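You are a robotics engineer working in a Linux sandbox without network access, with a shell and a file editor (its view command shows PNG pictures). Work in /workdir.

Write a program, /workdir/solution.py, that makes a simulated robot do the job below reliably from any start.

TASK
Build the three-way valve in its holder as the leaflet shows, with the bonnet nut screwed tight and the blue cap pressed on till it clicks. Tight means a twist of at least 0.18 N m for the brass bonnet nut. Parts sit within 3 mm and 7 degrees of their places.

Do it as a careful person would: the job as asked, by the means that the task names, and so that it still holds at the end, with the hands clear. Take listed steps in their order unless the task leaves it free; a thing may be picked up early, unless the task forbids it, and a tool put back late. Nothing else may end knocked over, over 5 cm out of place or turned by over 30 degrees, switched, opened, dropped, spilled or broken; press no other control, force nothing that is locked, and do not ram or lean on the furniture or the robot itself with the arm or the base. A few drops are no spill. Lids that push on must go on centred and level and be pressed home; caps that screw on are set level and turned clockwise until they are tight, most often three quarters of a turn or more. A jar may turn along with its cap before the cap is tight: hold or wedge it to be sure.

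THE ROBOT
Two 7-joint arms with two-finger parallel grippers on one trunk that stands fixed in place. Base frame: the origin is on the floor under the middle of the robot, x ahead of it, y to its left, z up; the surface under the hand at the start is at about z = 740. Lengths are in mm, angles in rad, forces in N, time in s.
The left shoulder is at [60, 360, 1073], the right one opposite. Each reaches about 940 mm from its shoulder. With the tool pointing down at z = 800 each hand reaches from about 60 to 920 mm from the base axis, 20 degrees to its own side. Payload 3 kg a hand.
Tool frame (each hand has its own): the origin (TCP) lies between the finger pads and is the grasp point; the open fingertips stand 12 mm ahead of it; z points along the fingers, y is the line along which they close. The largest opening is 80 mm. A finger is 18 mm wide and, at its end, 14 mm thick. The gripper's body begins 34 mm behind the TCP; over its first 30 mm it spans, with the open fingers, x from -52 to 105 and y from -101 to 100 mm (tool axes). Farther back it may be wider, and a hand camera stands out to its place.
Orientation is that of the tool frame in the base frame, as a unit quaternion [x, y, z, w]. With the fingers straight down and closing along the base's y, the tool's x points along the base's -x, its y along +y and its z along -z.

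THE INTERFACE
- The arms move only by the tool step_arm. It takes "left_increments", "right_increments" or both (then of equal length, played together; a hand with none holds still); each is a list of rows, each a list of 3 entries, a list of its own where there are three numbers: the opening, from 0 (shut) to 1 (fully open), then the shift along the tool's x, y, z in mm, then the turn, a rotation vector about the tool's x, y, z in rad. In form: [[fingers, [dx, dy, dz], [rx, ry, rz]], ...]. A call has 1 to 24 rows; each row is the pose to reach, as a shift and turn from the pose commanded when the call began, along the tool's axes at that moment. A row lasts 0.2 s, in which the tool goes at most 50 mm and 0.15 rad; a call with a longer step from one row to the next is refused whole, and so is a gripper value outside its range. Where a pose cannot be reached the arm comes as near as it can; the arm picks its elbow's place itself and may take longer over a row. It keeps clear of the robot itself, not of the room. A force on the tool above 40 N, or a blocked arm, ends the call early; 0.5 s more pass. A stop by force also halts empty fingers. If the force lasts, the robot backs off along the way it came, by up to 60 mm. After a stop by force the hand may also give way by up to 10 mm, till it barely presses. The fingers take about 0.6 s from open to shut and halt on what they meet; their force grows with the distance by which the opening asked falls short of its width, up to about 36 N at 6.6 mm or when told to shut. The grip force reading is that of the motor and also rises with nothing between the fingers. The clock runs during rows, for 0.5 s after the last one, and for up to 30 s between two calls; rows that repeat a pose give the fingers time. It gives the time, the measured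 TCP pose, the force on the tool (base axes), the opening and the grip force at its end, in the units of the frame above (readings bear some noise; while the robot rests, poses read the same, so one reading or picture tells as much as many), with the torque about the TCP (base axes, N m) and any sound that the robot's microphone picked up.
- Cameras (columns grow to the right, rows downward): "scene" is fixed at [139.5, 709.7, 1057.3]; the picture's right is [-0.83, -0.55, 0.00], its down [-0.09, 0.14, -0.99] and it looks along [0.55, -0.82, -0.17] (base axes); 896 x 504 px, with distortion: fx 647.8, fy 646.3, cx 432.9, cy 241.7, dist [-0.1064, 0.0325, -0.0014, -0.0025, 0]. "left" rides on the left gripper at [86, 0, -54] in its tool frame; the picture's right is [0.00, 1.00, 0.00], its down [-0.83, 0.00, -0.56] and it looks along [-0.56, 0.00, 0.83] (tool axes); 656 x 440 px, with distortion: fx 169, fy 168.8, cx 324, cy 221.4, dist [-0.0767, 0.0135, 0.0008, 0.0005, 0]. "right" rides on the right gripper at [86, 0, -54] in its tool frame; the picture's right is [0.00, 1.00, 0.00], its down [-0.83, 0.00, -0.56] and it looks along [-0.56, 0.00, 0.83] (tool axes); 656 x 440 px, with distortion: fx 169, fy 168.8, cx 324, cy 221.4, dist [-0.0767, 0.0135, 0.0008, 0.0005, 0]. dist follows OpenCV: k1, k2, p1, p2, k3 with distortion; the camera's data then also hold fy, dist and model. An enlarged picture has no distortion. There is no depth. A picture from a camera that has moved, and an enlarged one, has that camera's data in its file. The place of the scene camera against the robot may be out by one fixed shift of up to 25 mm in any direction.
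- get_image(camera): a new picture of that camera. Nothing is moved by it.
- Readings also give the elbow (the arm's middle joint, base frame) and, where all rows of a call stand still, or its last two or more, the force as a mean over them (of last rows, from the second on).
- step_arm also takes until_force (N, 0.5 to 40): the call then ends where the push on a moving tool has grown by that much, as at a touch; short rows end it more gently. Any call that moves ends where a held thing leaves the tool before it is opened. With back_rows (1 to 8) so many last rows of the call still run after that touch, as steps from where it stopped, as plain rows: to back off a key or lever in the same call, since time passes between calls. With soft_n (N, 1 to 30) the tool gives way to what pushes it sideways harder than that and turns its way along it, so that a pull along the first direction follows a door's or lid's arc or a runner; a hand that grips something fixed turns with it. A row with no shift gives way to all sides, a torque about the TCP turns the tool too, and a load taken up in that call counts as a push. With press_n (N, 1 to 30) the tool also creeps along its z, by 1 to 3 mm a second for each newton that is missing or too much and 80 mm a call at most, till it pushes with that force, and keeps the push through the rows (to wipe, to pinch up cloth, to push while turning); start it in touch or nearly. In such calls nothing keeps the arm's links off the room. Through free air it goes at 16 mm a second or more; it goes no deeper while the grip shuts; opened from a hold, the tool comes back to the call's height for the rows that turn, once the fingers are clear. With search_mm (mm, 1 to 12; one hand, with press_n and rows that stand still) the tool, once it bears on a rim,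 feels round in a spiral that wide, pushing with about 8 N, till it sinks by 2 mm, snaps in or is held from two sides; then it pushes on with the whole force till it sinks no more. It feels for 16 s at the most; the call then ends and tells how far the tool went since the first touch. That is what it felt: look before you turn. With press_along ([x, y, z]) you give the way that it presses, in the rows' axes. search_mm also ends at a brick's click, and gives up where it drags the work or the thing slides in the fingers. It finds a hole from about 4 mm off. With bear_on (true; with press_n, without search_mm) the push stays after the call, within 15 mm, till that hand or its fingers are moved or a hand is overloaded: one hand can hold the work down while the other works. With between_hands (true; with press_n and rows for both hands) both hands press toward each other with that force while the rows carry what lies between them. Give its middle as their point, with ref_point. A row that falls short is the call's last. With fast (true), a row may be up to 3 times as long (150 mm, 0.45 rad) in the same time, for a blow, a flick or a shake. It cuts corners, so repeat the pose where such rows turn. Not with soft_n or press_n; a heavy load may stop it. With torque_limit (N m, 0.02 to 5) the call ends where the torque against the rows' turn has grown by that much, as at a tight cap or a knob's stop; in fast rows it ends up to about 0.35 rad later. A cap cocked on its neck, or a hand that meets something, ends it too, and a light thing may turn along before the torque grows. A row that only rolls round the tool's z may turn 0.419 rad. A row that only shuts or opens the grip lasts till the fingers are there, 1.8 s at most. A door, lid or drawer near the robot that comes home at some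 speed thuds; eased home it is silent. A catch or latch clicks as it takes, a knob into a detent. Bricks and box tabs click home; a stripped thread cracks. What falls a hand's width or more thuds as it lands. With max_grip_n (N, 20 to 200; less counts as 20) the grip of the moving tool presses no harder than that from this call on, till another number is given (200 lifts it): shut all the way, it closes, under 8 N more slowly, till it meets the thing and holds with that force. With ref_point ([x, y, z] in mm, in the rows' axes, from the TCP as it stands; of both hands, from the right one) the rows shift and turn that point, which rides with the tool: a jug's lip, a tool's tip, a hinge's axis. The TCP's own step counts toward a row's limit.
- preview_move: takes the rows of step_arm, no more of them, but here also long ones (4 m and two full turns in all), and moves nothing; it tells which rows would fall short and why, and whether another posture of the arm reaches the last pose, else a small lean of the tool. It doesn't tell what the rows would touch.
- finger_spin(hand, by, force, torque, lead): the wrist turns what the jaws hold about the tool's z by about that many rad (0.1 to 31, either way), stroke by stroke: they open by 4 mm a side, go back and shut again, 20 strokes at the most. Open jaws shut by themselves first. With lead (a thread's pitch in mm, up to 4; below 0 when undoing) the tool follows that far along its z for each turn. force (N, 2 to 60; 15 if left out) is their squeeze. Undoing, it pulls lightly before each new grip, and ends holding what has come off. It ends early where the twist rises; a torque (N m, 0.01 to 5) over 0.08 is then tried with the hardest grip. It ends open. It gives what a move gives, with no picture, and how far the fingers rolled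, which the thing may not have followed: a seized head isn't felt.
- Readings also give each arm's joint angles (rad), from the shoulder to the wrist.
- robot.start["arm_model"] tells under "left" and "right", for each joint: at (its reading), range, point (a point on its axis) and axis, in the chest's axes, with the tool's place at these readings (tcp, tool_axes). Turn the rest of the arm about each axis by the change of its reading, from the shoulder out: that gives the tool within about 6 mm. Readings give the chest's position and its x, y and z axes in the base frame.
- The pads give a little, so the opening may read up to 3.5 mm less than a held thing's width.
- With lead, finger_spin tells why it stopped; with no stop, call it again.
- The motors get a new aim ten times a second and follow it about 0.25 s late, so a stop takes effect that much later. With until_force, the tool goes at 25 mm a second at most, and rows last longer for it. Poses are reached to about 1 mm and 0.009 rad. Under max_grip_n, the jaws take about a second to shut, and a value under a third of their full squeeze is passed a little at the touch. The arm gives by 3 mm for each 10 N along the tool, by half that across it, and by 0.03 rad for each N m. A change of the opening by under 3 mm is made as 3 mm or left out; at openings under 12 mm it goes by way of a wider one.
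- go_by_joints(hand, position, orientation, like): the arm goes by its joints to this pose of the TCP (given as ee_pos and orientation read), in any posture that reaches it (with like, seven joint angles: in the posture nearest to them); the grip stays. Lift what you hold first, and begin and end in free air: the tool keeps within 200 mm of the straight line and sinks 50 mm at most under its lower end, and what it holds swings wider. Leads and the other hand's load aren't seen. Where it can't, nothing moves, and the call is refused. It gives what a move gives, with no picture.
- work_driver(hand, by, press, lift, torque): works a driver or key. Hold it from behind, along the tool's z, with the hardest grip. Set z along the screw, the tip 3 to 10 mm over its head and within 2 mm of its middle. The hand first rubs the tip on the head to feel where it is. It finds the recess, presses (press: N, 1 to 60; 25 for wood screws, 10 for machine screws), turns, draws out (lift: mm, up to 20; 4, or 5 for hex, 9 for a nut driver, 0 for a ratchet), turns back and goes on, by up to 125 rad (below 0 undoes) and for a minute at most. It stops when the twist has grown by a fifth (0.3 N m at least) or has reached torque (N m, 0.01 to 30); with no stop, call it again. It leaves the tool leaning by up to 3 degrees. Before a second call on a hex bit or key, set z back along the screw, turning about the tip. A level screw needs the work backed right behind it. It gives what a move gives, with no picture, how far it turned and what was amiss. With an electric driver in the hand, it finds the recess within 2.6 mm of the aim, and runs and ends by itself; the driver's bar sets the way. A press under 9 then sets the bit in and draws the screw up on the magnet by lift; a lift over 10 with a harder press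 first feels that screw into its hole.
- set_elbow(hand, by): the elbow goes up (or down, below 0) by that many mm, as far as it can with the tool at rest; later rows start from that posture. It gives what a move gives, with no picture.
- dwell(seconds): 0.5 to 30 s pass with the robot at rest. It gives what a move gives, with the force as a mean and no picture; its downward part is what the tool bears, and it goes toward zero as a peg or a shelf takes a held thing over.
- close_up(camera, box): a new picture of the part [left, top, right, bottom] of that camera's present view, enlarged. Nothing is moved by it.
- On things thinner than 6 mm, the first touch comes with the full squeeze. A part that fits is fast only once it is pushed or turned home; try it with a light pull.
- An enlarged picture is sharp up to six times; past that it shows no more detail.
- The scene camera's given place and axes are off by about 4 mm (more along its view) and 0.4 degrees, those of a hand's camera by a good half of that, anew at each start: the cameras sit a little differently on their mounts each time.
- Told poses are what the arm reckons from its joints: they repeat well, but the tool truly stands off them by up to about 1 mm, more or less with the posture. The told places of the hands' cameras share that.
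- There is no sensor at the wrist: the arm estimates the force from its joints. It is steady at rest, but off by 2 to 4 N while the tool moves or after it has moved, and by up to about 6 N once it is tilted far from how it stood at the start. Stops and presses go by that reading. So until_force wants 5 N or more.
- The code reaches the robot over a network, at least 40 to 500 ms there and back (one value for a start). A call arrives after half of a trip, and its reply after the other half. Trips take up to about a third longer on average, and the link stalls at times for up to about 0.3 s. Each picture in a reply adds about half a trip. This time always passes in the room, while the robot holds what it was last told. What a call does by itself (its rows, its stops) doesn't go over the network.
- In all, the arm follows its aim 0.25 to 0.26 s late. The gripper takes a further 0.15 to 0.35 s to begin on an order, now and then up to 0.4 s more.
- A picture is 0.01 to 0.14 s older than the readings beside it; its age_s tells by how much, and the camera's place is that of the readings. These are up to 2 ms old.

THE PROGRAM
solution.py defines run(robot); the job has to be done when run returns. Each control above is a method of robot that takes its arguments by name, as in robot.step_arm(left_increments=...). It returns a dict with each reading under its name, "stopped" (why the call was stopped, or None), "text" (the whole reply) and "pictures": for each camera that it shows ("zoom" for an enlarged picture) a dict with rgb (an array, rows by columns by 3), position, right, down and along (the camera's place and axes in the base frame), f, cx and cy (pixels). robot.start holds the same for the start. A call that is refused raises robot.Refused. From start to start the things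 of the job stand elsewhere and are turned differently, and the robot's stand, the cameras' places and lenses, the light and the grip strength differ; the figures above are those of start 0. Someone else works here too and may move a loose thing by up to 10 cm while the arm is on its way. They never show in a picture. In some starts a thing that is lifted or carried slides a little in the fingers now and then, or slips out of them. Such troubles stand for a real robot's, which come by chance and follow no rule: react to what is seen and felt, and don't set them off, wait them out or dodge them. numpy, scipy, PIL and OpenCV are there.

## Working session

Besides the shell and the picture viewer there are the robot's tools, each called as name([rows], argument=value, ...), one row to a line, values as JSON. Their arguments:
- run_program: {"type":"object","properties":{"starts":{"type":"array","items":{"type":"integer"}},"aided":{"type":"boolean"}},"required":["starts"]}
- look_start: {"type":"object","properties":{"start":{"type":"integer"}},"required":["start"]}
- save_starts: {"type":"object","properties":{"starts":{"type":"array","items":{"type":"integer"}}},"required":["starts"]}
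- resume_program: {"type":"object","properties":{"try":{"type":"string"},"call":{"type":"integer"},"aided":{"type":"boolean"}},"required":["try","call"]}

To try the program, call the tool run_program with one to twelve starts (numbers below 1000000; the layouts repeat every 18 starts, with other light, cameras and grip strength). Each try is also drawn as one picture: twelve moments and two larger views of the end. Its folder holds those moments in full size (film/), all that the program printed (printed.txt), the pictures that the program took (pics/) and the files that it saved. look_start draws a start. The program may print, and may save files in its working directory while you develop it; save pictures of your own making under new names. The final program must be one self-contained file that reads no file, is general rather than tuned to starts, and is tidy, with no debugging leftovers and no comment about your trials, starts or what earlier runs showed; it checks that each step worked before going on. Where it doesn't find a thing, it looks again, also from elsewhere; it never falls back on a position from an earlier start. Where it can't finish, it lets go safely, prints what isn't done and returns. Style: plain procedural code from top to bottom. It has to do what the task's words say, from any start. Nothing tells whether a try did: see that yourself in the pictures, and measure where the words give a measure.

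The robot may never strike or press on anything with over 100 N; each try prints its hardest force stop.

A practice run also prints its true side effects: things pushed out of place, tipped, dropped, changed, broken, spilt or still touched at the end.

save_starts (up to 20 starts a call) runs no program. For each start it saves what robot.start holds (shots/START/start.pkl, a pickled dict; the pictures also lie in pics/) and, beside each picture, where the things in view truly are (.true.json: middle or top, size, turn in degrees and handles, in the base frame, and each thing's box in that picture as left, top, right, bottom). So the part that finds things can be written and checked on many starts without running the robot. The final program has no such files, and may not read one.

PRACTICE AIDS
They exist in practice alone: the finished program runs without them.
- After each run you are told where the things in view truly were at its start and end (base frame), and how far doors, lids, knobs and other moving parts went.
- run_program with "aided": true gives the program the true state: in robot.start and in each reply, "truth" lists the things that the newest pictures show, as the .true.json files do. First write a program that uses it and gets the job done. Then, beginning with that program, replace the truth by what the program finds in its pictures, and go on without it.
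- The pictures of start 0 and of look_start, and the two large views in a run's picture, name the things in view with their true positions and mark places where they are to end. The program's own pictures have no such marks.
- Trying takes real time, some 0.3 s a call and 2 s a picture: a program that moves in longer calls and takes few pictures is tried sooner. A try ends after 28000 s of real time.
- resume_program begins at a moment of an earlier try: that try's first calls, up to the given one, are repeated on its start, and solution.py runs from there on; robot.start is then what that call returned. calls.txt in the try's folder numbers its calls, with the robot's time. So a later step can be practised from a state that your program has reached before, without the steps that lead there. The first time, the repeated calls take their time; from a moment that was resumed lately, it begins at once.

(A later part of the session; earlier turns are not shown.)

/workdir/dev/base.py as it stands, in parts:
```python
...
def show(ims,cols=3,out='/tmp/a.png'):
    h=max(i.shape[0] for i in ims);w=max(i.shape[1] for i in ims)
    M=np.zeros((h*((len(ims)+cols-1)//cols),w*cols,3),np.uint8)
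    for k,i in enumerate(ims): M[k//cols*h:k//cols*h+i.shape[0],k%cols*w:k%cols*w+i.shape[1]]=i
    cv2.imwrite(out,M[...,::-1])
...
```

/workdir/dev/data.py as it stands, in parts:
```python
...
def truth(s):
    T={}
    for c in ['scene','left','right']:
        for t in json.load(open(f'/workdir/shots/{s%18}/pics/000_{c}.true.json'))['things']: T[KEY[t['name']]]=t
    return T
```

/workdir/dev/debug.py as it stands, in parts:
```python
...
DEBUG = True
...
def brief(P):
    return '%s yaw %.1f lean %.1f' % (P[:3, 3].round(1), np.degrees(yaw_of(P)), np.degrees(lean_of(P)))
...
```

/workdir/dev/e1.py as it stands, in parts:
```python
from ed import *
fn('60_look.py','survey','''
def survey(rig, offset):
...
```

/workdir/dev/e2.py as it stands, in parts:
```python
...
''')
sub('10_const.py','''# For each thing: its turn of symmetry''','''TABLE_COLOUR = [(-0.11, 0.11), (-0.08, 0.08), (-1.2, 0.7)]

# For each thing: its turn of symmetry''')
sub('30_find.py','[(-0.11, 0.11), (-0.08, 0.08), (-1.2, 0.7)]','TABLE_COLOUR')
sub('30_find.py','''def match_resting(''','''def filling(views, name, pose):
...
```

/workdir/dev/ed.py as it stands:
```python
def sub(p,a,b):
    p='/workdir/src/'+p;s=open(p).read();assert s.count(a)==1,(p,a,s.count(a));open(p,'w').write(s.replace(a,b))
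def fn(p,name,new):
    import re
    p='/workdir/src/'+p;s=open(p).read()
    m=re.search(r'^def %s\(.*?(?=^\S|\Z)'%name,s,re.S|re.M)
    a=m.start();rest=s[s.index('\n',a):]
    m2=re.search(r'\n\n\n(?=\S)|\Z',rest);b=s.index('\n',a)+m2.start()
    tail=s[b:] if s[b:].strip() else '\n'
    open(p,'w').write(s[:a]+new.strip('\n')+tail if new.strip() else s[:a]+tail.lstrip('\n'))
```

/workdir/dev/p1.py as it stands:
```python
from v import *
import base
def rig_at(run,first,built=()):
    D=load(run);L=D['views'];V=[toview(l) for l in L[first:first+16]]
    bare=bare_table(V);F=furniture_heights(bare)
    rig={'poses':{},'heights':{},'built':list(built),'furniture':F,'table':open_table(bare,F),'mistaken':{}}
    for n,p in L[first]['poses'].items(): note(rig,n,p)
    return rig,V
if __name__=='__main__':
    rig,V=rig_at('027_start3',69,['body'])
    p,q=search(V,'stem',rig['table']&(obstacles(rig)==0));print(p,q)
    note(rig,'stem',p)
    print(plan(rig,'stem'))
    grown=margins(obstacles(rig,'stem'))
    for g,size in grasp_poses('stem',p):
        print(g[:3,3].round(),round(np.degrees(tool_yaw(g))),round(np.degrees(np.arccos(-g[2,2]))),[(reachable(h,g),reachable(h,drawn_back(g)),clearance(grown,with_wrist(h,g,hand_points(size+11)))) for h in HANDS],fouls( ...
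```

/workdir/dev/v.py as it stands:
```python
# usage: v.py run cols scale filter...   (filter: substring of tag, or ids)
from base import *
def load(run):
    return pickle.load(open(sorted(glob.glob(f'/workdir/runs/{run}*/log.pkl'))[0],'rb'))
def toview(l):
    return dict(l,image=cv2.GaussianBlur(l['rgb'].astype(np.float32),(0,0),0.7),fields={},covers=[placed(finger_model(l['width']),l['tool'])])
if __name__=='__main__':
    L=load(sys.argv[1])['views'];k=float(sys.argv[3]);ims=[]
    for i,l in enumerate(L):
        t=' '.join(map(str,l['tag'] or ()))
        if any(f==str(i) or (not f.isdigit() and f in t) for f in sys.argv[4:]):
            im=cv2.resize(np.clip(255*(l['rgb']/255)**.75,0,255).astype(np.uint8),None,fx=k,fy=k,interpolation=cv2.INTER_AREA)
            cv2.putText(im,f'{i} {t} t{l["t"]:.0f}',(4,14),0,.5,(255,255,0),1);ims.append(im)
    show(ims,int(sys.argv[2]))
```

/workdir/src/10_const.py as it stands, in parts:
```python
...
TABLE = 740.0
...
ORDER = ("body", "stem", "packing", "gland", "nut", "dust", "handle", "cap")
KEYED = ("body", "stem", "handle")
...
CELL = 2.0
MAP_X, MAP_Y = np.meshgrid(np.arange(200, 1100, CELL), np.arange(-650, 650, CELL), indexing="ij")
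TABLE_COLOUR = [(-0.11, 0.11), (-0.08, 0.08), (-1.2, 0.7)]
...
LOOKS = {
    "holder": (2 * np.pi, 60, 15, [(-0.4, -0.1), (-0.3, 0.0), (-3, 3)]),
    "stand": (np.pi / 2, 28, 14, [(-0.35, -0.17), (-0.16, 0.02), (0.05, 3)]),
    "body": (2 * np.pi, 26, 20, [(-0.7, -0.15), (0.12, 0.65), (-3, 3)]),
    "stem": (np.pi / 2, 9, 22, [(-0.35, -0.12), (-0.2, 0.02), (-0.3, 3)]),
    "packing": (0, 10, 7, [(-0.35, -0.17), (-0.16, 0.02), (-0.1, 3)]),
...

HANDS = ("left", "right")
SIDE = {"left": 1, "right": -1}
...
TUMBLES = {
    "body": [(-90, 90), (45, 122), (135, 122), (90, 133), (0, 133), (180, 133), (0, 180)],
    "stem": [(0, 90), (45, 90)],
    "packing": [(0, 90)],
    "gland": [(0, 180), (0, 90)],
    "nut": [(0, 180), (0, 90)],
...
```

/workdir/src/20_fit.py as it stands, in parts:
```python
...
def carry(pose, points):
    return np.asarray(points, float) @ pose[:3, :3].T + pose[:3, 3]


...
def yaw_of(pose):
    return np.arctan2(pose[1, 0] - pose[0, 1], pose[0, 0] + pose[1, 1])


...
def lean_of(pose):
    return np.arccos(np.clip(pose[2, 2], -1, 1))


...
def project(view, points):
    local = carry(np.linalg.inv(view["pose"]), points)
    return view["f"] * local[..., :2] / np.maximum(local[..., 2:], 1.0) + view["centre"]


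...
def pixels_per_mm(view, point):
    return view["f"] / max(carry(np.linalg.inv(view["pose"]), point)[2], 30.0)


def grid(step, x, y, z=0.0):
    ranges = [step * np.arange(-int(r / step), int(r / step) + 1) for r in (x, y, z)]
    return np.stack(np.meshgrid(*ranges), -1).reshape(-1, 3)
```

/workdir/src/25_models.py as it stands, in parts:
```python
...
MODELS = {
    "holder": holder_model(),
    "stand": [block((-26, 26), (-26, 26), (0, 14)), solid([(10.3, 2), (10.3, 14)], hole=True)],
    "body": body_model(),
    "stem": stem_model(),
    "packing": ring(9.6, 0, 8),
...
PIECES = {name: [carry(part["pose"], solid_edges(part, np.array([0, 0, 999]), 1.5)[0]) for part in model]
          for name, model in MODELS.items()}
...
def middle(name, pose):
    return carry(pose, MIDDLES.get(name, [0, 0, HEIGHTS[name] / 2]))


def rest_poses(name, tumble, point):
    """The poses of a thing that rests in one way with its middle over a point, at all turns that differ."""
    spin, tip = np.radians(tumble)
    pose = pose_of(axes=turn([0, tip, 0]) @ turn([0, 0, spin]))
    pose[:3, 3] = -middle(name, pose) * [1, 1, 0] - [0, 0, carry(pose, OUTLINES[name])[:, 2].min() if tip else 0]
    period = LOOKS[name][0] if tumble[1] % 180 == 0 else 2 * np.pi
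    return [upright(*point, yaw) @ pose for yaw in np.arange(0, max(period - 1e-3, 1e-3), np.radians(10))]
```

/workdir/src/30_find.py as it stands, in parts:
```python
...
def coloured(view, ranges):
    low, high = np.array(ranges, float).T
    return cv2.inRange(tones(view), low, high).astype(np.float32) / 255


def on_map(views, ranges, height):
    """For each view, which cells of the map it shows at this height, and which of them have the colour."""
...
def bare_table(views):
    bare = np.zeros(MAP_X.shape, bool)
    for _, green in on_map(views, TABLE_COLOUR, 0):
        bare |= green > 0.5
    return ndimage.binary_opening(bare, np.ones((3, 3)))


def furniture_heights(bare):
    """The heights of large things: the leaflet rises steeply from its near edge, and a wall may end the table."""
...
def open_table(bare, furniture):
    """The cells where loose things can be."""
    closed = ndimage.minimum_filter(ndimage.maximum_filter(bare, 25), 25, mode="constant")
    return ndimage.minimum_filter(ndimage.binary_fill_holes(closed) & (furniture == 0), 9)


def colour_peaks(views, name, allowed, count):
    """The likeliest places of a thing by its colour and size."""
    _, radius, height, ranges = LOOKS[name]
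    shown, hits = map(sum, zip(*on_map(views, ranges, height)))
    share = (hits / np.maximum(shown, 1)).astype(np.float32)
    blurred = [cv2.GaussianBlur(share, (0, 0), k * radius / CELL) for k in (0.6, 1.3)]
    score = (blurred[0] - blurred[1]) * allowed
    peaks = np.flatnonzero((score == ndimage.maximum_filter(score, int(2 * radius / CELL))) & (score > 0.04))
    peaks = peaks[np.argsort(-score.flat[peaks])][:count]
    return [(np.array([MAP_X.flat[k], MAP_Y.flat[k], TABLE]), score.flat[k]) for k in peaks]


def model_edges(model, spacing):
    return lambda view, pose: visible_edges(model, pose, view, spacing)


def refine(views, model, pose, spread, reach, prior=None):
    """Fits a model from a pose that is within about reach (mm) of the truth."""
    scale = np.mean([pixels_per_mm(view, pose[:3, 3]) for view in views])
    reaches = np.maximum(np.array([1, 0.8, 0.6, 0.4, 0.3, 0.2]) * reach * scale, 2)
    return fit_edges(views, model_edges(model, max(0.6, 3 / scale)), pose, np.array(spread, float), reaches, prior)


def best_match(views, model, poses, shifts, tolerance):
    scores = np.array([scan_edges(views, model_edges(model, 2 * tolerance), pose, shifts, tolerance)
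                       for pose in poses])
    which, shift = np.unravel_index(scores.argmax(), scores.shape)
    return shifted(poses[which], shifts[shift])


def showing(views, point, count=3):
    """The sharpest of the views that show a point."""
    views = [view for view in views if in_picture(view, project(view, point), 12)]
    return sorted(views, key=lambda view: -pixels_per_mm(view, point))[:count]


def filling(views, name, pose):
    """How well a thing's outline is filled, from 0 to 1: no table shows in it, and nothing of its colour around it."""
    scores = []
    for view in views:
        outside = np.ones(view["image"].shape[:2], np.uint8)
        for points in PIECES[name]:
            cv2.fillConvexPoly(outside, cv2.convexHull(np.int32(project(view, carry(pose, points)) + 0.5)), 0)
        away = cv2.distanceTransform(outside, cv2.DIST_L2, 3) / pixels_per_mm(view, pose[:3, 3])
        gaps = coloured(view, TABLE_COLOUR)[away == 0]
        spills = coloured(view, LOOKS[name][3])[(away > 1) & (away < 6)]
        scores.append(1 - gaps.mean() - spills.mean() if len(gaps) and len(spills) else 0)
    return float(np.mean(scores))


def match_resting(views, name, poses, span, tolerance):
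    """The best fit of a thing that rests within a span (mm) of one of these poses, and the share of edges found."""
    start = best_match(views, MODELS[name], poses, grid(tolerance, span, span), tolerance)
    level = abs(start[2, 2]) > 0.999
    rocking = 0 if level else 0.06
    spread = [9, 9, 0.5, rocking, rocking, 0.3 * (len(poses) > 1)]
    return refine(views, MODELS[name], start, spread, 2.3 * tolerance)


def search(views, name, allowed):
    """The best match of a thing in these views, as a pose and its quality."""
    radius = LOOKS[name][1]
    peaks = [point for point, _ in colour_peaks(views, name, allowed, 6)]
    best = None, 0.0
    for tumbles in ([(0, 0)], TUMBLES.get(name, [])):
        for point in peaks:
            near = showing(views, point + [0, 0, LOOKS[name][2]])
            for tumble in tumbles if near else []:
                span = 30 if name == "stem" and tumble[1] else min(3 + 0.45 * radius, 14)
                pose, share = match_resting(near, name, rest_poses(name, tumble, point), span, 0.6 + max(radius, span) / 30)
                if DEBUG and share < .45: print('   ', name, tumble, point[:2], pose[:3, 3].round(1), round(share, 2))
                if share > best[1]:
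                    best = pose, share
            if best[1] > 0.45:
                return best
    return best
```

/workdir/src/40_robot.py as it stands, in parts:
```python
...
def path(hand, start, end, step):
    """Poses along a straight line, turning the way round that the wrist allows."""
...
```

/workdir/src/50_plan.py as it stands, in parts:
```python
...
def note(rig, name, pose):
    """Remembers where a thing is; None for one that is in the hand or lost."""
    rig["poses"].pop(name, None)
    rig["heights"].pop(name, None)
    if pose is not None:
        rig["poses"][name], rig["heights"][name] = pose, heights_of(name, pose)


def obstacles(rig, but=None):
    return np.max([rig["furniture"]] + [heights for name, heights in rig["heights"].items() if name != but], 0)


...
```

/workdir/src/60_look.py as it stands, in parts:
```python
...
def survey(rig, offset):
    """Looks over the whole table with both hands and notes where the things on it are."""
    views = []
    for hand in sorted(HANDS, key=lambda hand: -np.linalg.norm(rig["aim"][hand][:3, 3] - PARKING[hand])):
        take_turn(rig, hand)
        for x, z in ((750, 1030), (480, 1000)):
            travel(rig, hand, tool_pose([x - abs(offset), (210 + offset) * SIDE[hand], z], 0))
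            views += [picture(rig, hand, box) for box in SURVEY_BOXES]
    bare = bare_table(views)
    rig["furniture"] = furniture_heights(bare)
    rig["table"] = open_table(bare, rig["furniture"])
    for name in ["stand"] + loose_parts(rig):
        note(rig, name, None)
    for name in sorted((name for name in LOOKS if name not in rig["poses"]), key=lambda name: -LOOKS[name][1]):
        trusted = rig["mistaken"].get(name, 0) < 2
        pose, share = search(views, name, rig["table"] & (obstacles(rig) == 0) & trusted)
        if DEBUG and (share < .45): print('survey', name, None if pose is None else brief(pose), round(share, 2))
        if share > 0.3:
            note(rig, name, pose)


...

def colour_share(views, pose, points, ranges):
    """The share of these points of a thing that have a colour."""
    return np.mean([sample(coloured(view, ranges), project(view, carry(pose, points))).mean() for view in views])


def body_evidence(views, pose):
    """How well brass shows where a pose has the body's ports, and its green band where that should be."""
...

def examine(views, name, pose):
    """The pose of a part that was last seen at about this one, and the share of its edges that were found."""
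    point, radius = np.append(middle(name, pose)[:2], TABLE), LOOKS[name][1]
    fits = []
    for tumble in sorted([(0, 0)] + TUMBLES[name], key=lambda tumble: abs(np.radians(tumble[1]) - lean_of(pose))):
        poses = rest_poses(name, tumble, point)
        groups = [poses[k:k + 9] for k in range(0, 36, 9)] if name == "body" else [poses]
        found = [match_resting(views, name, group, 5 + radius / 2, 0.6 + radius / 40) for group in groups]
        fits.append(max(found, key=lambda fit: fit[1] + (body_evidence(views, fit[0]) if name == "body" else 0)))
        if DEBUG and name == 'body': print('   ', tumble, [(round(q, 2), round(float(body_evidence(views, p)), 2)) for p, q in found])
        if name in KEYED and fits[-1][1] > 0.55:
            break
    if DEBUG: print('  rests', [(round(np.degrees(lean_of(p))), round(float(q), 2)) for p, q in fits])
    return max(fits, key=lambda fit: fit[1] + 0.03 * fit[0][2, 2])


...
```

```bash
cd /workdir/dev; cat > t4.py <<'E'
from p1 import *
for s in sys.argv[1:]:
    D=load(s);L=D['views'];T=D['rig']['aim']['truth']
    for n in ORDER:
        V=[toview(l) for l in L if l['tag']==(n,'tumbled')]
        if not V: continue
        c=np.array(T[n]['centre']);radius=LOOKS[n][1];point=np.array([c[0]+3,c[1]-2,740]);out=[]
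        for tumble in [(0,0)]+TUMBLES[n]:
            poses=rest_poses(n,tumble,point)
            groups=[poses[k:k+9] for k in range(0,36,9)] if n=='body' else [poses]
            found=[match_resting(V,n,g,5+radius/2,.6+radius/40) for g in groups]
            sc=sorted([(q+filling(V,n,p),q,filling(V,n,p)) for p,q in found])[::-1]
            out.append('%d:'%tumble[1]+'|'.join('%.2f,%.2f'%x[1:] for x in sc[:2 if sc[0][0]>1.3 else 1]))
        print(s[-2:],n,T[n]['tilt'],' '.join(out))
E
export OMP_NUM_THREADS=1 OPENBLAS_NUM_THREADS=1; (python3 t4.py 025_start11 025_start13 > /tmp/o1 & python3 t4.py 025_start2 025_start6 > /tmp/o2; wait); cat /tmp/o1 /tmp/o2
```

```text
11 body 0 0:0.67,0.99|0.53,0.92 90:0.38,0.86 122:0.33,0.70 122:0.30,0.73 133:0.31,0.65 133:0.32,0.56 133:0.26,0.65 180:0.34,0.58
11 stem 86 0:0.22,0.00 90:0.38,0.69 90:0.36,0.70
11 packing 180 0:0.62,0.83 90:0.21,0.46
11 gland 0 0:0.67,0.89 180:0.34,0.83 90:0.25,0.69
11 nut 0 0:0.62,1.00 180:0.39,1.00 90:0.25,0.76
11 dust 180 0:0.58,0.98 90:0.28,0.75
11 handle 90 0:0.22,0.45 180:0.20,0.49 154:0.21,0.72 90:0.33,0.81 90:0.55,1.00
11 cap 86 0:0.25,0.83 180:0.26,0.79 90:0.72,1.00
13 body 90 0:0.42,0.89|0.35,0.79 90:0.48,0.98|0.47,0.82 122:0.35,0.74 122:0.35,0.78 133:0.35,0.76 133:0.33,0.76 133:0.35,0.73 180:0.27,0.60
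13 stem 90 0:0.17,-0.05 90:0.60,0.78 90:0.40,0.71
13 packing 180 0:0.63,0.83 90:0.25,0.45
13 gland 0 0:0.82,0.93 180:0.43,0.89 90:0.32,0.72
13 nut 0 0:0.80,1.00 180:0.58,1.00 90:0.27,0.84
13 dust 180 0:0.68,0.96 90:0.23,0.56
13 handle 153 0:0.36,0.69 180:0.39,0.71 154:0.68,0.99 90:0.32,0.37 90:0.25,0.47
13 cap 0 0:0.80,1.00 180:0.39,0.99 90:0.31,0.92
t2 body 122 0:0.21,0.48 90:0.26,0.68 122:0.41,0.99|0.32,0.88 122:0.43,0.94|0.33,0.87 133:0.28,0.73 133:0.24,0.78 133:0.29,0.87 180:0.24,0.76
t2 stem 90 0:0.11,-0.11 90:0.60,0.85 90:0.58,0.84
t2 packing 141 0:0.26,0.40 90:0.33,0.29
t2 gland 180 0:0.36,0.83 180:0.72,0.87 90:0.31,0.72
t2 nut 90 0:0.21,0.65 180:0.18,0.65 90:0.70,0.99
t2 dust 0 0:0.76,1.00 90:0.25,0.76
t2 handle 90 0:0.22,0.46 180:0.18,0.63 154:0.20,0.77 90:0.43,0.77 90:0.63,1.00
t2 cap 180 0:0.41,1.00 180:0.67,1.00 90:0.32,0.90Traceback (most recent call last):
  File "/workdir/dev/t4.py", line 3, in <module>
    D=load(s);L=D['views'];T=D['rig']['aim']['truth']
                             ~~~~~~~~~~~~~~~^^^^^^^^^
KeyError: 'truth'
```

```bash
cd /workdir/dev; cat > t5.py <<'E'
from p1 import *
import os
for d in sys.argv[1:]:
    s=os.path.basename(d)
    try: D=load(s)
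    except Exception: continue
    L=D['views']
    ids=[i for i,l in enumerate(L) if l['tag']==('body','table') and 'body' in l['poses']]
    for i in ids:
        if i+1 in ids and L[i+1]['t']-L[i]['t']<6 and np.allclose(L[i]['poses']['body'],L[i+1]['poses']['body']) and lean_of(L[i]['poses']['body'])<.1 and L[i]['f']>500:
            V=[toview(L[i]),toview(L[i+1])];P=L[i]['poses']['body']
            poses=rest_poses('body',(0,0),np.append(middle('body',P)[:2],740))
            found=[match_resting(V,'body',poses[k:k+9],18,1.25) for k in range(0,36,9)]
            sc=sorted([(q+filling(V,'body',p),q,filling(V,'body',p),body_evidence(V,p),np.degrees(yaw_of(p))) for p,q in found])[::-1]
            print(s,i,' | '.join('%.2f f%.2f e%.2f %4.0f'%x[1:] for x in sc[:3]),flush=True)
E
export OMP_NUM_THREADS=1 OPENBLAS_NUM_THREADS=1; (python3 t5.py ../runs/019* ../runs/02[0-3]* > /tmp/o1 2>&1 & python3 t5.py ../runs/02[4-7]* > /tmp/o2 2>&1; wait); cat /tmp/o1 /tmp/o2
```

```text
024_start25 22 0.70 f0.99 e0.75  -55 | 0.62 f0.74 e0.44  125 | 0.43 f0.83 e0.57 -147
024_start29 59 0.23 f0.48 e0.61  111 | 0.24 f0.41 e0.66   11 | 0.22 f0.30 e0.28 -160
```

```bash
cd /workdir/dev; sed -i "s/ and L\[i\]\['f'\]>500//; s/L\[i+1\]\['t'\]-L\[i\]\['t'\]<6/0.9<L[i+1]['t']-L[i]['t']<8 and np.linalg.norm((L[i]['tool']-L[i+1]['tool'])[:3,3])>30 and L[i]['tool'][2,3]<930/" t5.py
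export OMP_NUM_THREADS=1 OPENBLAS_NUM_THREADS=1; (python3 t5.py ../runs/019* ../runs/02[0-3]* > /tmp/o1 2>&1 & python3 t5.py ../runs/02[4-7]* > /tmp/o2 2>&1; wait); cat /tmp/o1 /tmp/o2
```

```text
019_start14 26 0.66 f0.99 e0.86  -47 | 0.50 f0.75 e0.58 -137 | 0.54 f0.70 e0.57  133
019_start9 42 0.66 f0.99 e0.88  -27 | 0.51 f0.74 e0.61 -117 | 0.54 f0.69 e0.56  153
020_start0 26 0.64 f0.98 e0.75  141 | 0.52 f0.73 e0.57  -39 | 0.50 f0.69 e0.41   50
020_start9 34 0.61 f0.99 e0.87  -27 | 0.52 f0.75 e0.62 -118 | 0.52 f0.70 e0.55  153
023_start19 30 0.61 f0.98 e0.87   -6 | 0.45 f0.98 e0.89   -4 | 0.51 f0.69 e0.56  175
023_start20 22 0.57 f0.99 e0.89   -9 | 0.47 f0.84 e0.93   -1 | 0.47 f0.69 e0.57  171
023_start21 54 0.74 f0.99 e0.83 -105 | 0.63 f0.74 e0.49   75 | 0.57 f0.78 e0.56  165
023_start22 30 0.64 f0.99 e0.90 -173 | 0.49 f0.81 e0.61  -83 | 0.49 f0.79 e0.59   97
023_start23 22 0.68 f0.97 e0.92   34 | 0.55 f0.71 e0.64 -146 | 0.51 f0.67 e0.60  -57
023_start23 26 0.66 f0.98 e0.69   34 | 0.53 f0.75 e0.52 -146 | 0.49 f0.75 e0.42  -57
023_start24 22 0.46 f0.96 e0.85  -88 | 0.52 f0.80 e0.61    6 | 0.44 f0.72 e0.51   91
024_start25 22 0.70 f0.99 e0.75  -55 | 0.62 f0.74 e0.44  125 | 0.43 f0.83 e0.57 -147
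024_start25 73 0.41 f0.88 e0.79  161 | 0.35 f0.64 e0.51  -18 | 0.30 f0.67 e0.59 -111
024_start27 34 0.63 f0.99 e0.87  -27 | 0.51 f0.69 e0.56  153 | 0.43 f0.74 e0.62 -117
024_start27 53 0.41 f0.87 e0.88   29 | 0.35 f0.68 e0.65 -151 | 0.33 f0.66 e0.56  120
024_start27 71 0.43 f0.87 e0.89   30 | 0.33 f0.67 e0.69 -152 | 0.33 f0.66 e0.58  120
024_start27 84 0.35 f0.85 e0.83 -108 | 0.29 f0.71 e0.62   72 | 0.27 f0.68 e0.61  -17
024_start29 22 0.64 f0.99 e0.81  -22 | 0.50 f0.81 e0.60 -111 | 0.54 f0.75 e0.51  159
024_start29 41 0.20 f0.57 e0.75 -130 | 0.23 f0.54 e0.78   82 | 0.22 f0.53 e0.61  -41
024_start29 59 0.23 f0.48 e0.61  111 | 0.24 f0.41 e0.66   11 | 0.22 f0.30 e0.28 -160
025_start11 65 0.69 f0.99 e0.85  -22 | 0.53 f0.81 e0.64 -112 | 0.58 f0.75 e0.54  158
025_start13 47 0.62 f0.99 e0.82   36 | 0.52 f0.69 e0.61 -144 | 0.46 f0.74 e0.55  -54
025_start2 65 0.65 f0.99 e0.89   -9 | 0.51 f0.83 e0.91   -1 | 0.50 f0.75 e0.59  -99
025_start6 47 0.51 f0.96 e0.85  -88 | 0.50 f0.79 e0.58 -174 | 0.49 f0.81 e0.62    5
026_start11 22 0.67 f0.99 e0.77  -22 | 0.52 f0.81 e0.59 -111 | 0.56 f0.75 e0.49  159
026_start13 22 0.58 f0.99 e0.82   36 | 0.46 f0.74 e0.57  -54 | 0.49 f0.70 e0.60 -144
026_start2 22 0.65 f0.99 e0.87   -9 | 0.50 f0.75 e0.58  -99 | 0.53 f0.70 e0.55  171
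026_start2 41 0.66 f0.99 e0.87   -8 | 0.51 f0.86 e0.90   -1 | 0.49 f0.74 e0.60  -98
026_start6 22 0.71 f0.99 e0.94  -84 | 0.55 f0.81 e0.61 -175 | 0.58 f0.75 e0.63   97
027_start1 30 0.52 f0.98 e0.87   -5 | 0.45 f0.97 e0.94   -7 | 0.39 f0.73 e0.65  -96
027_start3 34 0.59 f0.95 e0.88 -108 | 0.58 f0.81 e0.64  -14 | 0.57 f0.75 e0.57   77
027_start3 53 0.65 f0.99 e0.82  157 | 0.52 f0.81 e0.53 -113 | 0.56 f0.75 e0.57  -23
027_start4 48 0.59 f0.99 e0.87 -173 | 0.48 f0.80 e0.61  -83 | 0.51 f0.75 e0.58    7
```

```bash
cd /workdir/dev; cat > t6.py <<'E'
from p1 import *
import os,time
def cands(V,name,allowed):
    radius=LOOKS[name][1];out=[]
    for point,sc in colour_peaks(V,name,allowed,6):
        near=showing(V,point+[0,0,LOOKS[name][2]])
        for tumble in [(0,0)]+TUMBLES.get(name,[]) if near else []:
            span=30 if name=='stem' and tumble[1] else min(3+.45*radius,14)
            p,q=match_resting(near,name,rest_poses(name,tumble,point),span,.6+max(radius,span)/30)
            out.append((middle(name,p),tumble,q,filling(near,name,p),sc))
    return out
for s in sys.argv[1:]:
    D=load(s);L=D['views'];T=D['rig']['aim'].get('truth')
    if T: V=[toview(l) for l in L if l['tag']==('survey',)];truth={n:np.array(t['centre']) for n,t in T.items()}
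    else: V=[toview(l) for l in L[6:22]];truth={n:middle(n,p) for n,p in L[22]['poses'].items()}
    rig={'poses':{},'heights':{},'mistaken':{}}
    bare=bare_table(V);rig['furniture']=furniture_heights(bare);rig['table']=open_table(bare,rig['furniture'])
    note(rig,'holder',D['rig']['poses']['holder'])
    for n in ('stand',)+ORDER:
        if n not in truth: continue
        C=cands(V,n,rig['table']&(obstacles(rig)==0))
        near=[c for c in C if np.linalg.norm((c[0]-truth[n])[:2])<15];far=[c for c in C if np.linalg.norm((c[0]-truth[n])[:2])>45]
        f=lambda cs:' '.join('%d:%.2f,%.2f'%(c[1][1],c[2],c[3])+('' if cs is near else '@%s'%min(truth,key=lambda m:np.linalg.norm((c[0]-truth[m])[:2]) if np.linalg.norm((c[0]-truth[m])[:2])<45 else 999 if m!=n else 998)) for c in sorted(cs,key=lambda c:-c[2]-c[3])[:2])
        print(s[-7:],n,T and T[n]['tilt'],'TRUE',f(near),' FALSE',f(far),flush=True)
E
export OMP_NUM_THREADS=1 OPENBLAS_NUM_THREADS=1; (python3 t6.py 025_start11 025_start13 023_start19 023_start21 > /tmp/o1 2>&1 & python3 t6.py 025_start2 023_start22 023_start24 027_start1 > /tmp/o2 2>&1; wait); cat /tmp/o1 /tmp/o2
```

```text
start11 body 0 TRUE 0:0.69,0.99 180:0.50,0.84  FALSE 180:0.22,0.73@dust 133:0.21,0.46@nut
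start11 stem 86 TRUE 90:0.36,0.56 90:0.36,0.55  FALSE 90:0.30,0.47@stem 90:0.28,0.46@stem
start11 packing 180 TRUE 0:0.50,0.86 90:0.47,0.82  FALSE 90:0.37,0.65@stem 90:0.27,0.57@packing
start11 gland 0 TRUE 0:0.78,0.84 90:0.37,0.82  FALSE 90:0.32,0.50@gland 90:0.44,0.33@gland
start11 nut 0 TRUE 0:0.60,0.95 180:0.35,0.95  FALSE 0:0.35,0.55@body 90:0.48,0.39@body
start11 dust 180 TRUE 0:0.79,0.99 90:0.35,0.69  FALSE 0:0.46,1.00@body 90:0.41,0.99@body
start11 handle 90 TRUE 90:0.69,1.00 90:0.49,0.84  FALSE 
start11 cap 86 TRUE 90:0.62,0.99 180:0.48,0.86  FALSE 
start13 body 90 TRUE 90:0.46,0.95 0:0.43,0.90  FALSE 133:0.25,0.85@body 180:0.21,0.89@body
start13 stem 90 TRUE   FALSE 0:0.30,0.48@packing 90:0.31,0.43@stem
start13 packing 180 TRUE 0:0.65,0.81 90:0.31,0.53  FALSE 90:0.41,0.77@stem 90:0.51,0.60@packing
start13 gland 0 TRUE 0:0.77,0.85 180:0.45,0.87  FALSE 90:0.34,0.66@gland 0:0.31,0.62@gland
start13 nut 0 TRUE 0:0.70,0.99 180:0.46,0.96  FALSE 90:0.47,0.54@nut 180:0.43,0.50@body
start13 dust 180 TRUE 0:0.79,0.97 90:0.35,0.82  FALSE 90:0.32,0.25@body 0:0.23,0.33@dust
start13 handle 153 TRUE 154:0.48,0.95 0:0.31,0.81  FALSE 
start13 cap 0 TRUE 0:0.70,0.99 180:0.39,0.92  FALSE 
start19 stand None TRUE 0:0.83,0.96  FALSE 0:0.29,0.21@stand 0:0.31,0.10@stand
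start19 body None TRUE 0:0.66,0.98 90:0.46,0.88  FALSE 180:0.24,0.89@body 122:0.29,0.81@body
start19 stem None TRUE 0:0.71,0.42  FALSE 90:0.44,0.69@stem 0:0.35,0.44@stem
start19 packing None TRUE 0:0.60,0.92 90:0.44,0.80  FALSE 90:0.40,0.56@stand 90:0.33,0.49@stand
start19 gland None TRUE 0:0.83,0.86 180:0.45,0.74  FALSE 0:0.24,0.69@gland 180:0.24,0.65@gland
start19 nut None TRUE 0:0.69,0.98 180:0.46,0.99  FALSE 180:0.41,0.58@body 90:0.42,0.54@body
start19 dust None TRUE 0:0.67,0.98 90:0.33,0.65  FALSE 0:0.44,0.96@body 90:0.45,0.92@body
start19 handle None TRUE 0:0.70,0.98 180:0.41,0.96  FALSE 
start19 cap None TRUE 0:0.89,0.98 180:0.53,0.98  FALSE 
start21 stand None TRUE 0:0.62,0.94  FALSE 0:0.15,0.51@stand 0:0.26,0.29@stand
start21 body None TRUE 0:0.57,0.98 90:0.47,0.92  FALSE 122:0.23,0.40@nut 133:0.24,0.37@nut
start21 stem None TRUE 0:0.63,0.30  FALSE 90:0.42,0.56@stem 90:0.37,0.53@stem
start21 packing None TRUE   FALSE 90:0.40,0.85@packing 0:0.40,0.83@packing
start21 gland None TRUE 0:0.62,0.81 90:0.40,0.67  FALSE 90:0.19,0.79@gland 180:0.40,0.45@gland
start21 nut None TRUE 180:0.54,0.98 0:0.55,0.90  FALSE 90:0.40,0.54@body 0:0.38,0.53@body
start21 dust None TRUE 0:0.81,0.96 90:0.39,0.71  FALSE 90:0.39,0.96@nut 0:0.30,0.94@nut
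start21 handle None TRUE 0:0.65,0.94 180:0.41,0.94  FALSE 
start21 cap None TRUE 180:0.68,0.99 0:0.66,0.94  FALSE 
_start2 body 122 TRUE 122:0.62,0.99 122:0.49,0.83  FALSE 90:0.23,0.35@nut 0:0.17,0.40@nut
_start2 stem 90 TRUE 90:0.53,0.80 90:0.52,0.80  FALSE 90:0.24,0.44@stem 90:0.27,0.39@stem
_start2 packing 141 TRUE   FALSE 90:0.34,0.64@stem 0:0.30,0.52@stem
_start2 gland 180 TRUE 180:0.84,0.79 0:0.70,0.79  FALSE 0:0.26,0.71@gland 90:0.23,0.68@gland
_start2 nut 90 TRUE 90:0.77,1.00 0:0.30,0.62  FALSE 90:0.44,0.43@body 180:0.42,0.38@body
_start2 dust 0 TRUE 0:0.54,0.99 90:0.33,0.60  FALSE 90:0.37,1.00@body 0:0.44,0.89@body
_start2 handle 90 TRUE 90:0.75,1.00 90:0.53,0.88  FALSE 
_start2 cap 180 TRUE 180:0.84,1.00 0:0.74,1.00  FALSE 
start22 stand None TRUE 0:0.68,0.98  FALSE 0:0.18,0.35@stand 0:0.07,0.45@stand
start22 body None TRUE 0:0.66,0.98 90:0.53,0.91  FALSE 90:0.15,0.40@nut 122:0.16,0.39@nut
start22 stem None TRUE 0:0.70,0.45  FALSE 90:0.26,0.57@stand 90:0.25,0.57@stand
start22 packing None TRUE 0:0.66,0.98 90:0.40,0.70  FALSE 90:0.49,0.48@stem 90:0.33,0.61@stand
start22 gland None TRUE 0:0.69,0.81 180:0.46,0.79  FALSE 180:0.23,1.00@stand 0:0.19,1.00@stand
start22 nut None TRUE 0:0.66,0.99 180:0.37,0.98  FALSE 180:0.46,0.59@body 0:0.46,0.60@body
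start22 dust None TRUE 0:0.70,0.99 90:0.33,0.73  FALSE 0:0.69,1.00@body 90:0.61,1.00@body
start22 handle None TRUE 0:0.81,1.00 180:0.45,0.87  FALSE 
start22 cap None TRUE 0:0.66,1.00 180:0.29,0.96  FALSE 
start24 stand None TRUE 0:0.92,0.99  FALSE 0:0.18,0.51@stand 0:0.27,0.32@stand
start24 body None TRUE 0:0.77,0.99 180:0.53,0.85  FALSE 122:0.28,0.46@nut 133:0.29,0.45@nut
start24 stem None TRUE 0:0.57,0.43  FALSE 90:0.26,0.44@stand 90:0.25,0.43@stand
start24 packing None TRUE 0:0.54,0.88 90:0.43,0.60  FALSE 90:0.47,0.50@stand 90:0.36,0.46@stand
start24 gland None TRUE 0:0.82,0.86 180:0.36,0.80  FALSE 0:0.32,0.66@gland 180:0.31,0.64@gland
start24 nut None TRUE 0:0.85,0.99 180:0.54,1.00  FALSE 90:0.55,0.56@body 180:0.54,0.44@body
start24 dust None TRUE 0:0.57,0.97 90:0.38,0.66  FALSE 0:0.54,0.93@body 90:0.54,0.76@body
start24 handle None TRUE 0:0.75,0.99 180:0.48,0.96  FALSE 
start24 cap None TRUE 0:0.79,1.00 180:0.46,0.97  FALSE 90:0.67,0.46@cap 180:0.37,0.39@cap
_start1 stand None TRUE 0:0.73,0.98  FALSE 0:0.20,0.40@stand 0:0.36,0.11@stand
_start1 body None TRUE 0:0.48,0.94 90:0.45,0.89  FALSE 180:0.24,0.98@body 122:0.26,0.82@body
_start1 stem None TRUE 0:0.47,0.38  FALSE 0:0.39,0.53@packing 90:0.35,0.45@stem
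_start1 packing None TRUE 0:0.62,0.95 90:0.49,0.79  FALSE 90:0.41,0.50@stand 90:0.33,0.50@stand
_start1 gland None TRUE 0:0.54,0.79 90:0.36,0.85  FALSE 90:0.42,0.70@gland 90:0.32,0.71@gland
_start1 nut None TRUE 0:0.55,0.88 180:0.43,0.92  FALSE 180:0.40,0.56@body 90:0.42,0.52@body
_start1 dust None TRUE 0:0.45,0.90 90:0.33,0.66  FALSE 90:0.40,0.97@body 0:0.37,0.97@body
_start1 handle None TRUE 0:0.68,0.95 180:0.54,0.95  FALSE 
_start1 cap None TRUE 180:0.50,0.93 0:0.54,0.89  FALSE 
```

```bash
cd /workdir/dev; cat > e3.py <<'E'
from ed import *
fn('30_find.py','colour_peaks','''
def colour_peaks(views, name, allowed, count):
    """The likeliest places of a thing by its colour and size, leaving out what belongs to larger things."""
    _, radius, height, ranges = LOOKS[name]
    size = int((3 * radius + 12) / CELL)
    seen, hits = 0, 0
    for (shown, tinted), (_, green) in zip(on_map(views, ranges, height), on_map(views, TABLE_COLOUR, height)):
        large = ndimage.maximum_filter(ndimage.maximum_filter(ndimage.minimum_filter(green, 4), size + 4) < 0.5, size + 8)
        seen, hits = seen + shown, hits + tinted * ~large
    share = (hits / np.maximum(seen, 1)).astype(np.float32)
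    blurred = [cv2.GaussianBlur(share, (0, 0), k * radius / CELL) for k in (0.6, 1.3)]
    score = (blurred[0] - blurred[1]) * allowed
    peaks = np.flatnonzero((score == ndimage.maximum_filter(score, int(2 * radius / CELL))) & (score > 0.04))
    return [np.array([MAP_X.flat[k], MAP_Y.flat[k], TABLE]) for k in peaks[np.argsort(-score.flat[peaks])][:count]]
''')
fn('30_find.py','filling','''
def filling(views, name, pose):
    """How well a thing's outline is filled, up to 1: no table shows in it, and nothing of its colour around it."""
    scores = []
    for view in views:
        outside = np.ones(view["image"].shape[:2], np.uint8)
        for points in PIECES[name]:
            cv2.fillConvexPoly(outside, cv2.convexHull(np.int32(project(view, carry(pose, points)) + 0.5)), 0)
        away = cv2.distanceTransform(outside, cv2.DIST_L2, 3) / pixels_per_mm(view, pose[:3, 3])
        gaps = coloured(view, TABLE_COLOUR)[away == 0] * (1 - MIRRORING.get(name, 0))
        spills = coloured(view, LOOKS[name][3])[(away > 1) & (away < 6)]
        scores.append(1 - gaps.mean() - spills.mean() if len(gaps) and len(spills) else 0)
    return np.mean(scores)
''')
fn('30_find.py','match_resting','''
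def match_resting(views, name, poses, span, tolerance):
    """The best fit of a thing that rests within a span (mm) of one of these poses, and its quality up to 1."""
    start = best_match(views, MODELS[name], poses, grid(tolerance, span, span), tolerance)
    rocking = 0 if abs(start[2, 2]) > 0.999 else 0.06
    spread = [9, 9, 0.5, rocking, rocking, 0.3 * (len(poses) > 1)]
    pose, share = refine(views, MODELS[name], start, spread, 2.3 * tolerance)
    return pose, (share + filling(views, name, pose)) / 2
''')
fn('30_find.py','search','''
def search(views, name, allowed):
    """The best match of a thing in these views, as a pose and its quality."""
    _, radius, height, _ = LOOKS[name]
    peaks = colour_peaks(views, name, allowed, 6)
    fits = [(None, 0.0)]
    for tumbles in ([(0, 0)], TUMBLES.get(name, [])):
        for point in peaks:
            near = showing(views, point + [0, 0, height])
            for tumble in tumbles if near else []:
                span = 30 if name == "stem" and tumble[1] else min(3 + 0.45 * radius, 14)
                poses = rest_poses(name, tumble, point)
                fits.append(match_resting(near, name, poses, span, 0.6 + max(radius, span) / 30))
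                if DEBUG and fits[-1][1] < .66: print('   ', name, tumble, point[:2], fits[-1][0][:3, 3].round(1), round(fits[-1][1], 2))
            best = max(fits, key=lambda fit: fit[1])
            if best[1] > 0.66:
                return best
    return max(fits, key=lambda fit: fit[1])
''')
sub('10_const.py','''HANDS = ("left", "right")''','''MIRRORING = {"stem": 0.7}

HANDS = ("left", "right")''')
sub('10_const.py','''(-3, 3)]),
}

MIRRORING''','''(-3, 3)]),
}
MIRRORING''')
fn('60_look.py','colour_share','')
fn('60_look.py','body_evidence','')
fn('60_look.py','examine','''
def examine(views, name, pose):
    """The pose of a part that was last seen at about this one, and the quality of the match."""
    point, radius = np.append(middle(name, pose)[:2], TABLE), LOOKS[name][1]
    fits = []
    for tumble in sorted([(0, 0)] + TUMBLES[name], key=lambda tumble: abs(np.radians(tumble[1]) - lean_of(pose))):
        poses = rest_poses(name, tumble, point)
        groups = [poses[k:k + 9] for k in range(0, 36, 9)] if name == "body" else [poses]
        fits += [match_resting(views, name, group, 5 + radius / 2, 0.6 + radius / 40) for group in groups]
        if name in KEYED and max(quality for _, quality in fits) > 0.77:
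            break
    if DEBUG: print('  rests', sorted([(round(float(q), 2), round(np.degrees(lean_of(p)))) for p, q in fits])[::-1][:4])
    return max(fits, key=lambda fit: fit[1] + 0.015 * fit[0][2, 2])
''')
sub('60_look.py','''        pose, share = search(views, name, rig["table"] & (obstacles(rig) == 0) & trusted)
        if DEBUG and (share < .45): print('survey', name, None if pose is None else brief(pose), round(share, 2))
        if share > 0.3:''','''        pose, quality = search(views, name, rig["table"] & (obstacles(rig) == 0) & trusted)
        if DEBUG and (quality < .66 or lean_of(pose) > .3): print('survey', name, None if pose is None else brief(pose), round(quality, 2))
        if quality > 0.5:''')
E
python3 e3.py; cat > t7.py <<'E'
from p1 import *
import os,time
for s in sys.argv[1:]:
    s,_,first=s.partition(':')
    D=load(s);L=D['views'];T=D['rig']['aim'].get('truth')
    if first: V=[toview(l) for l in L[int(first):int(first)+16]];truth={}
    elif T: V=[toview(l) for l in L if l['tag']==('survey',)];truth={n:np.array(t['centre']) for n,t in T.items()}
    else: V=[toview(l) for l in L[6:22]];truth={n:middle(n,p) for n,p in L[22]['poses'].items()}
    rig={'poses':{},'heights':{},'mistaken':{}}
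    bare=bare_table(V);rig['furniture']=furniture_heights(bare);rig['table']=open_table(bare,rig['furniture'])
    out=[];t=time.time()
    for n in sorted(LOOKS,key=lambda n:-LOOKS[n][1]):
        allowed=rig['table']&(obstacles(rig)==0)
        k=len(colour_peaks(V,n,allowed,20))
        p,q=search(V,n,allowed)
        if q>.5: note(rig,n,p)
        out.append('%s[%d] '%(n[:4],k)+('None' if p is None else '%.2f/%.0f'%(q,np.degrees(lean_of(p)))+(' e%.0f'%np.linalg.norm((middle(n,p)-truth[n])[:2]) if n in truth else ' %s'%middle(n,p)[:2].round())))
    print(s[-7:],' '.join(out),'%.0fs'%(time.time()-t),flush=True)
E
export OMP_NUM_THREADS=1 OPENBLAS_NUM_THREADS=1; (python3 t7.py 025_start11 025_start13 023_start19 023_start21 027_start3:69 023_start20 020_start0 026_start6 027_start3 > /tmp/o1 2>&1 & python3 t7.py 025_start2 023_start22 023_start24 027_start1 027_start1:33 027_start4:51 023_start23 020_start9 027_start4 > /tmp/o2 2>&1; wait); cat /tmp/o1 /tmp/o2
```

```text
start11 hold[8] 0.81/0 [549. -29.] stan[6] 0.91/0 [600. 251.] body[2] 0.84/0 e6 nut[12] 0.77/0 e3 hand[1] 0.84/89 e1 glan[1] 0.81/0 e1 dust[1] 0.89/0 e1 pack[2] 0.68/0 e1 stem[4] 0.63/88 e1 cap[1] 0.81/89 e2 57s
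start13 hold[6] 0.78/0 [598. -31.] stan[5] 0.84/0 [647. 250.] body[2] 0.67/0 e7 nut[11] 0.85/0 e2 hand[1] 0.38/154 e4 glan[1] 0.81/0 e3 dust[2] 0.88/0 e2 pack[3] 0.73/0 e2 stem[4] 0.71/93 e3 cap[1] 0.85/0 e2 45s
start19 hold[6] 0.85/0 e0 stan[3] 0.89/0 e0 body[2] 0.82/0 e0 nut[11] 0.83/0 e0 hand[1] 0.84/0 e0 glan[2] 0.85/0 e0 dust[2] 0.83/0 e0 pack[3] 0.81/0 e0 stem[5] 0.77/0 e0 cap[1] 0.94/0 e0 41s
start21 hold[3] 0.78/0 e1 stan[3] 0.77/0 e0 body[2] 0.77/0 e0 nut[12] 0.72/0 e0 hand[1] 0.79/0 e0 glan[2] 0.71/0 e0 dust[4] 0.88/0 e0 pack[5] 0.62/90 e56 stem[6] 0.70/0 e0 cap[1] 0.81/0 e0 37s
_start3 hold[2] 0.55/0 [ 643. -132.] stan[4] 0.71/0 [701. 149.] body[2] 0.33/122 [ 786. -155.] nut[8] 0.69/0 [ 781. -149.] hand[1] 0.71/0 [732. -63.] glan[1] 0.66/0 [613.   1.] dust[3] 0.89/0 [ 596. -353.] pack[5] 0.71/0 [602. 148.] stem[6] 0.59/90 [672.  47.] cap[1] 0.75/0 [ 819. -224.] 114s
start20 hold[5] 0.82/0 e0 stan[4] 0.85/0 e0 body[2] 0.77/0 e0 nut[9] 0.94/0 e0 hand[1] 0.93/0 e0 glan[1] 0.86/0 e0 dust[2] 0.81/0 e0 pack[3] 0.74/0 e0 stem[7] 0.75/0 e0 cap[1] 0.97/0 e0 29s
_start0 hold[6] 0.81/0 e0 stan[5] 0.81/0 e0 body[2] 0.78/0 e0 nut[10] 0.70/0 e0 hand[1] 0.92/0 e0 glan[2] 0.81/0 e0 dust[2] 0.78/0 e0 pack[6] 0.67/0 e1 stem[8] 0.69/0 e0 cap[1] 0.81/0 e0 30s
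Traceback (most recent call last):
  File "/workdir/dev/t7.py", line 14, in <module>
    k=len(colour_peaks(V,n,allowed,20))
          ~~~~~~~~~~~~^^^^^^^^^^^^^^^^
  File "/workdir/src/30_find.py", line 61, in colour_peaks
    blurred = [cv2.GaussianBlur(share, (0, 0), k * radius / CELL) for k in (0.6, 1.3)]
               ~~~~~~~~~~~~~~~~^^^^^^^^^^^^^^^^^^^^^^^^^^^^^^^^^^
cv2.error: OpenCV(4.12.0) :-1: error: (-5:Bad argument) in function 'GaussianBlur'
> Overload resolution failed:
>  - src is not a numpy array, neither a scalar
>  - Expected Ptr<cv::UMat> for argument 'src'

_start2 hold[7] 0.81/0 [550. -80.] stan[3] 0.93/0 [601. 197.] body[2] 0.79/121 e5 nut[10] 0.88/91 e2 hand[1] 0.68/0 e3 glan[1] 0.75/0 e3 dust[1] 0.77/0 e1 pack[4] 0.49/90 e346 stem[5] 0.73/90 e2 cap[1] 0.87/0 e2 64s
start22 hold[7] 0.91/0 e0 stan[6] 0.83/0 e0 body[3] 0.82/0 e0 nut[12] 0.82/0 e0 hand[1] 0.90/0 e0 glan[2] 0.75/0 e0 dust[3] 0.85/0 e0 pack[5] 0.82/0 e0 stem[9] 0.77/0 e0 cap[1] 0.83/0 e0 37s
start24 hold[7] 0.82/0 e0 stan[5] 0.96/0 e0 body[3] 0.60/134 e9 nut[10] 0.92/0 e0 hand[1] 0.86/0 e0 glan[1] 0.84/0 e0 dust[1] 0.77/0 e0 pack[3] 0.71/0 e0 stem[7] 0.68/0 e1 cap[1] 0.90/0 e0 96s
_start1 hold[6] 0.80/0 e0 stan[3] 0.85/0 e0 body[2] 0.71/0 e0 nut[12] 0.71/0 e0 hand[1] 0.82/0 e0 glan[2] 0.67/0 e0 dust[2] 0.68/0 e0 pack[4] 0.79/0 e0 stem[8] 0.63/0 e0 cap[1] 0.71/0 e0 54s
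_start1 hold[6] 0.72/0 [699.  22.] stan[3] 0.87/0 [751. 299.] body[2] 0.69/121 [703. 147.] nut[13] 0.67/0 [622. -55.] hand[1] 0.79/0 [ 724. -262.] glan[1] 0.68/0 [ 780. -129.] dust[1] 0.68/0 [ 629. -129.] pack[4] 0.79/0 [520. 193.] stem[8] 0.61/0 [771. 118.] cap[1] 0.91/0 [639. 310.] 96s
_start4 hold[8] 0.83/0 [650.  19.] stan[6] 0.73/0 [700. 299.] body[3] 0.41/180 [876. 204.] nut[10] 0.83/0 [564. -92.] hand[1] 0.92/0 [ 585. -262.] glan[1] 0.76/0 [ 759. -113.] dust[2] 0.77/0 [ 805. -227.] pack[4] 0.69/0 [681. 189.] stem[7] 0.76/0 [792. 105.] cap[1] 0.81/0 [ 721. -183.] 81s
start23 hold[2] 0.79/0 e0 stan[4] 0.87/0 e0 body[2] 0.76/0 e0 nut[9] 0.74/0 e0 hand[1] 0.90/0 e0 glan[1] 0.72/0 e0 dust[3] 0.77/0 e0 pack[7] 0.69/0 e0 stem[10] 0.82/0 e0 cap[1] 0.91/0 e0 23s
_start9 hold[6] 0.79/0 e2 stan[3] 0.78/0 e0 body[2] 0.71/0 e2 nut[9] 0.66/0 e1 hand[1] 0.78/0 e0 glan[1] 0.67/0 e0 dust[2] 0.84/0 e0 pack[6] 0.67/0 e0 stem[7] 0.67/0 e0 cap[1] 0.79/0 e0 30s
_start4 hold[8] 0.78/0 e0 stan[6] 0.77/0 e0 body[3] 0.84/0 e0 nut[11] 0.83/0 e0 hand[1] 0.91/0 e0 glan[1] 0.73/0 e0 dust[3] 0.75/0 e0 pack[7] 0.74/0 e0 stem[8] 0.74/0 e0 cap[1] 0.83/0 e0 33s
```

```bash
cd /workdir/dev; cat > t8.py <<'E'
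from p1 import *
ims=[]
for spec in sys.argv[1:]:
    s,first,n,pt=spec.split(':');pt=np.array([float(x) for x in pt.split(',')]) if pt else None
    D=load(s);L=D['views']
    V=[toview(l) for l in (L[int(first):int(first)+16] if first else [l for l in L if l['tag']==('survey',)])]
    if pt is None: pt=np.array(D['rig']['aim']['truth'][n]['centre']) if not first else middle(n,L[22]['poses'][n])
    bare=bare_table(V);F=furniture_heights(bare);T=open_table(bare,F)
    P=colour_peaks(V,n,T,20);print(spec,pt,[p[:2] for p in P if np.linalg.norm((p-pt)[:2])<70])
    row=[]
    for v in showing(V,pt,3):
        u=project(v,pt).astype(int);r=int(55*pixels_per_mm(v,pt))
        im=np.clip(255*(v['rgb']/255)**.75,0,255).astype(np.uint8)
        for p in P: cv2.circle(im,tuple(project(v,p+[0,0,LOOKS[n][2]]).astype(int)),2,(255,0,255),-1)
        cut=lambda a:cv2.resize(np.pad(a,((r,r),(r,r),(0,0)))[u[1]:u[1]+2*r,u[0]:u[0]+2*r],(200,200))
        row+=[cut(im),cut(np.dstack([(coloured(v,LOOKS[n][3])*255).astype(np.uint8)]*3))]
    ims+=row+[row[0]*0]*(6-len(row))
show(ims,6)
E
python3 t8.py 023_start24:6:body: 025_start13::handle: 023_start21:6:packing: 027_start4:51:body:891,212,760
```

```text
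023_start24:6:body: [419.966 184.09  759.012] [array([398., 182.])]
025_start13::handle: [374. -85. 748.] [array([386., -88.])]
023_start21:6:packing: [802.502  47.692 749.579] [array([776.,   0.]), array([804.,  48.]), array([806.,  68.]), array([832.,  16.])]
027_start4:51:body:891,212,760 [891. 212. 760.] [array([870., 196.])]
```

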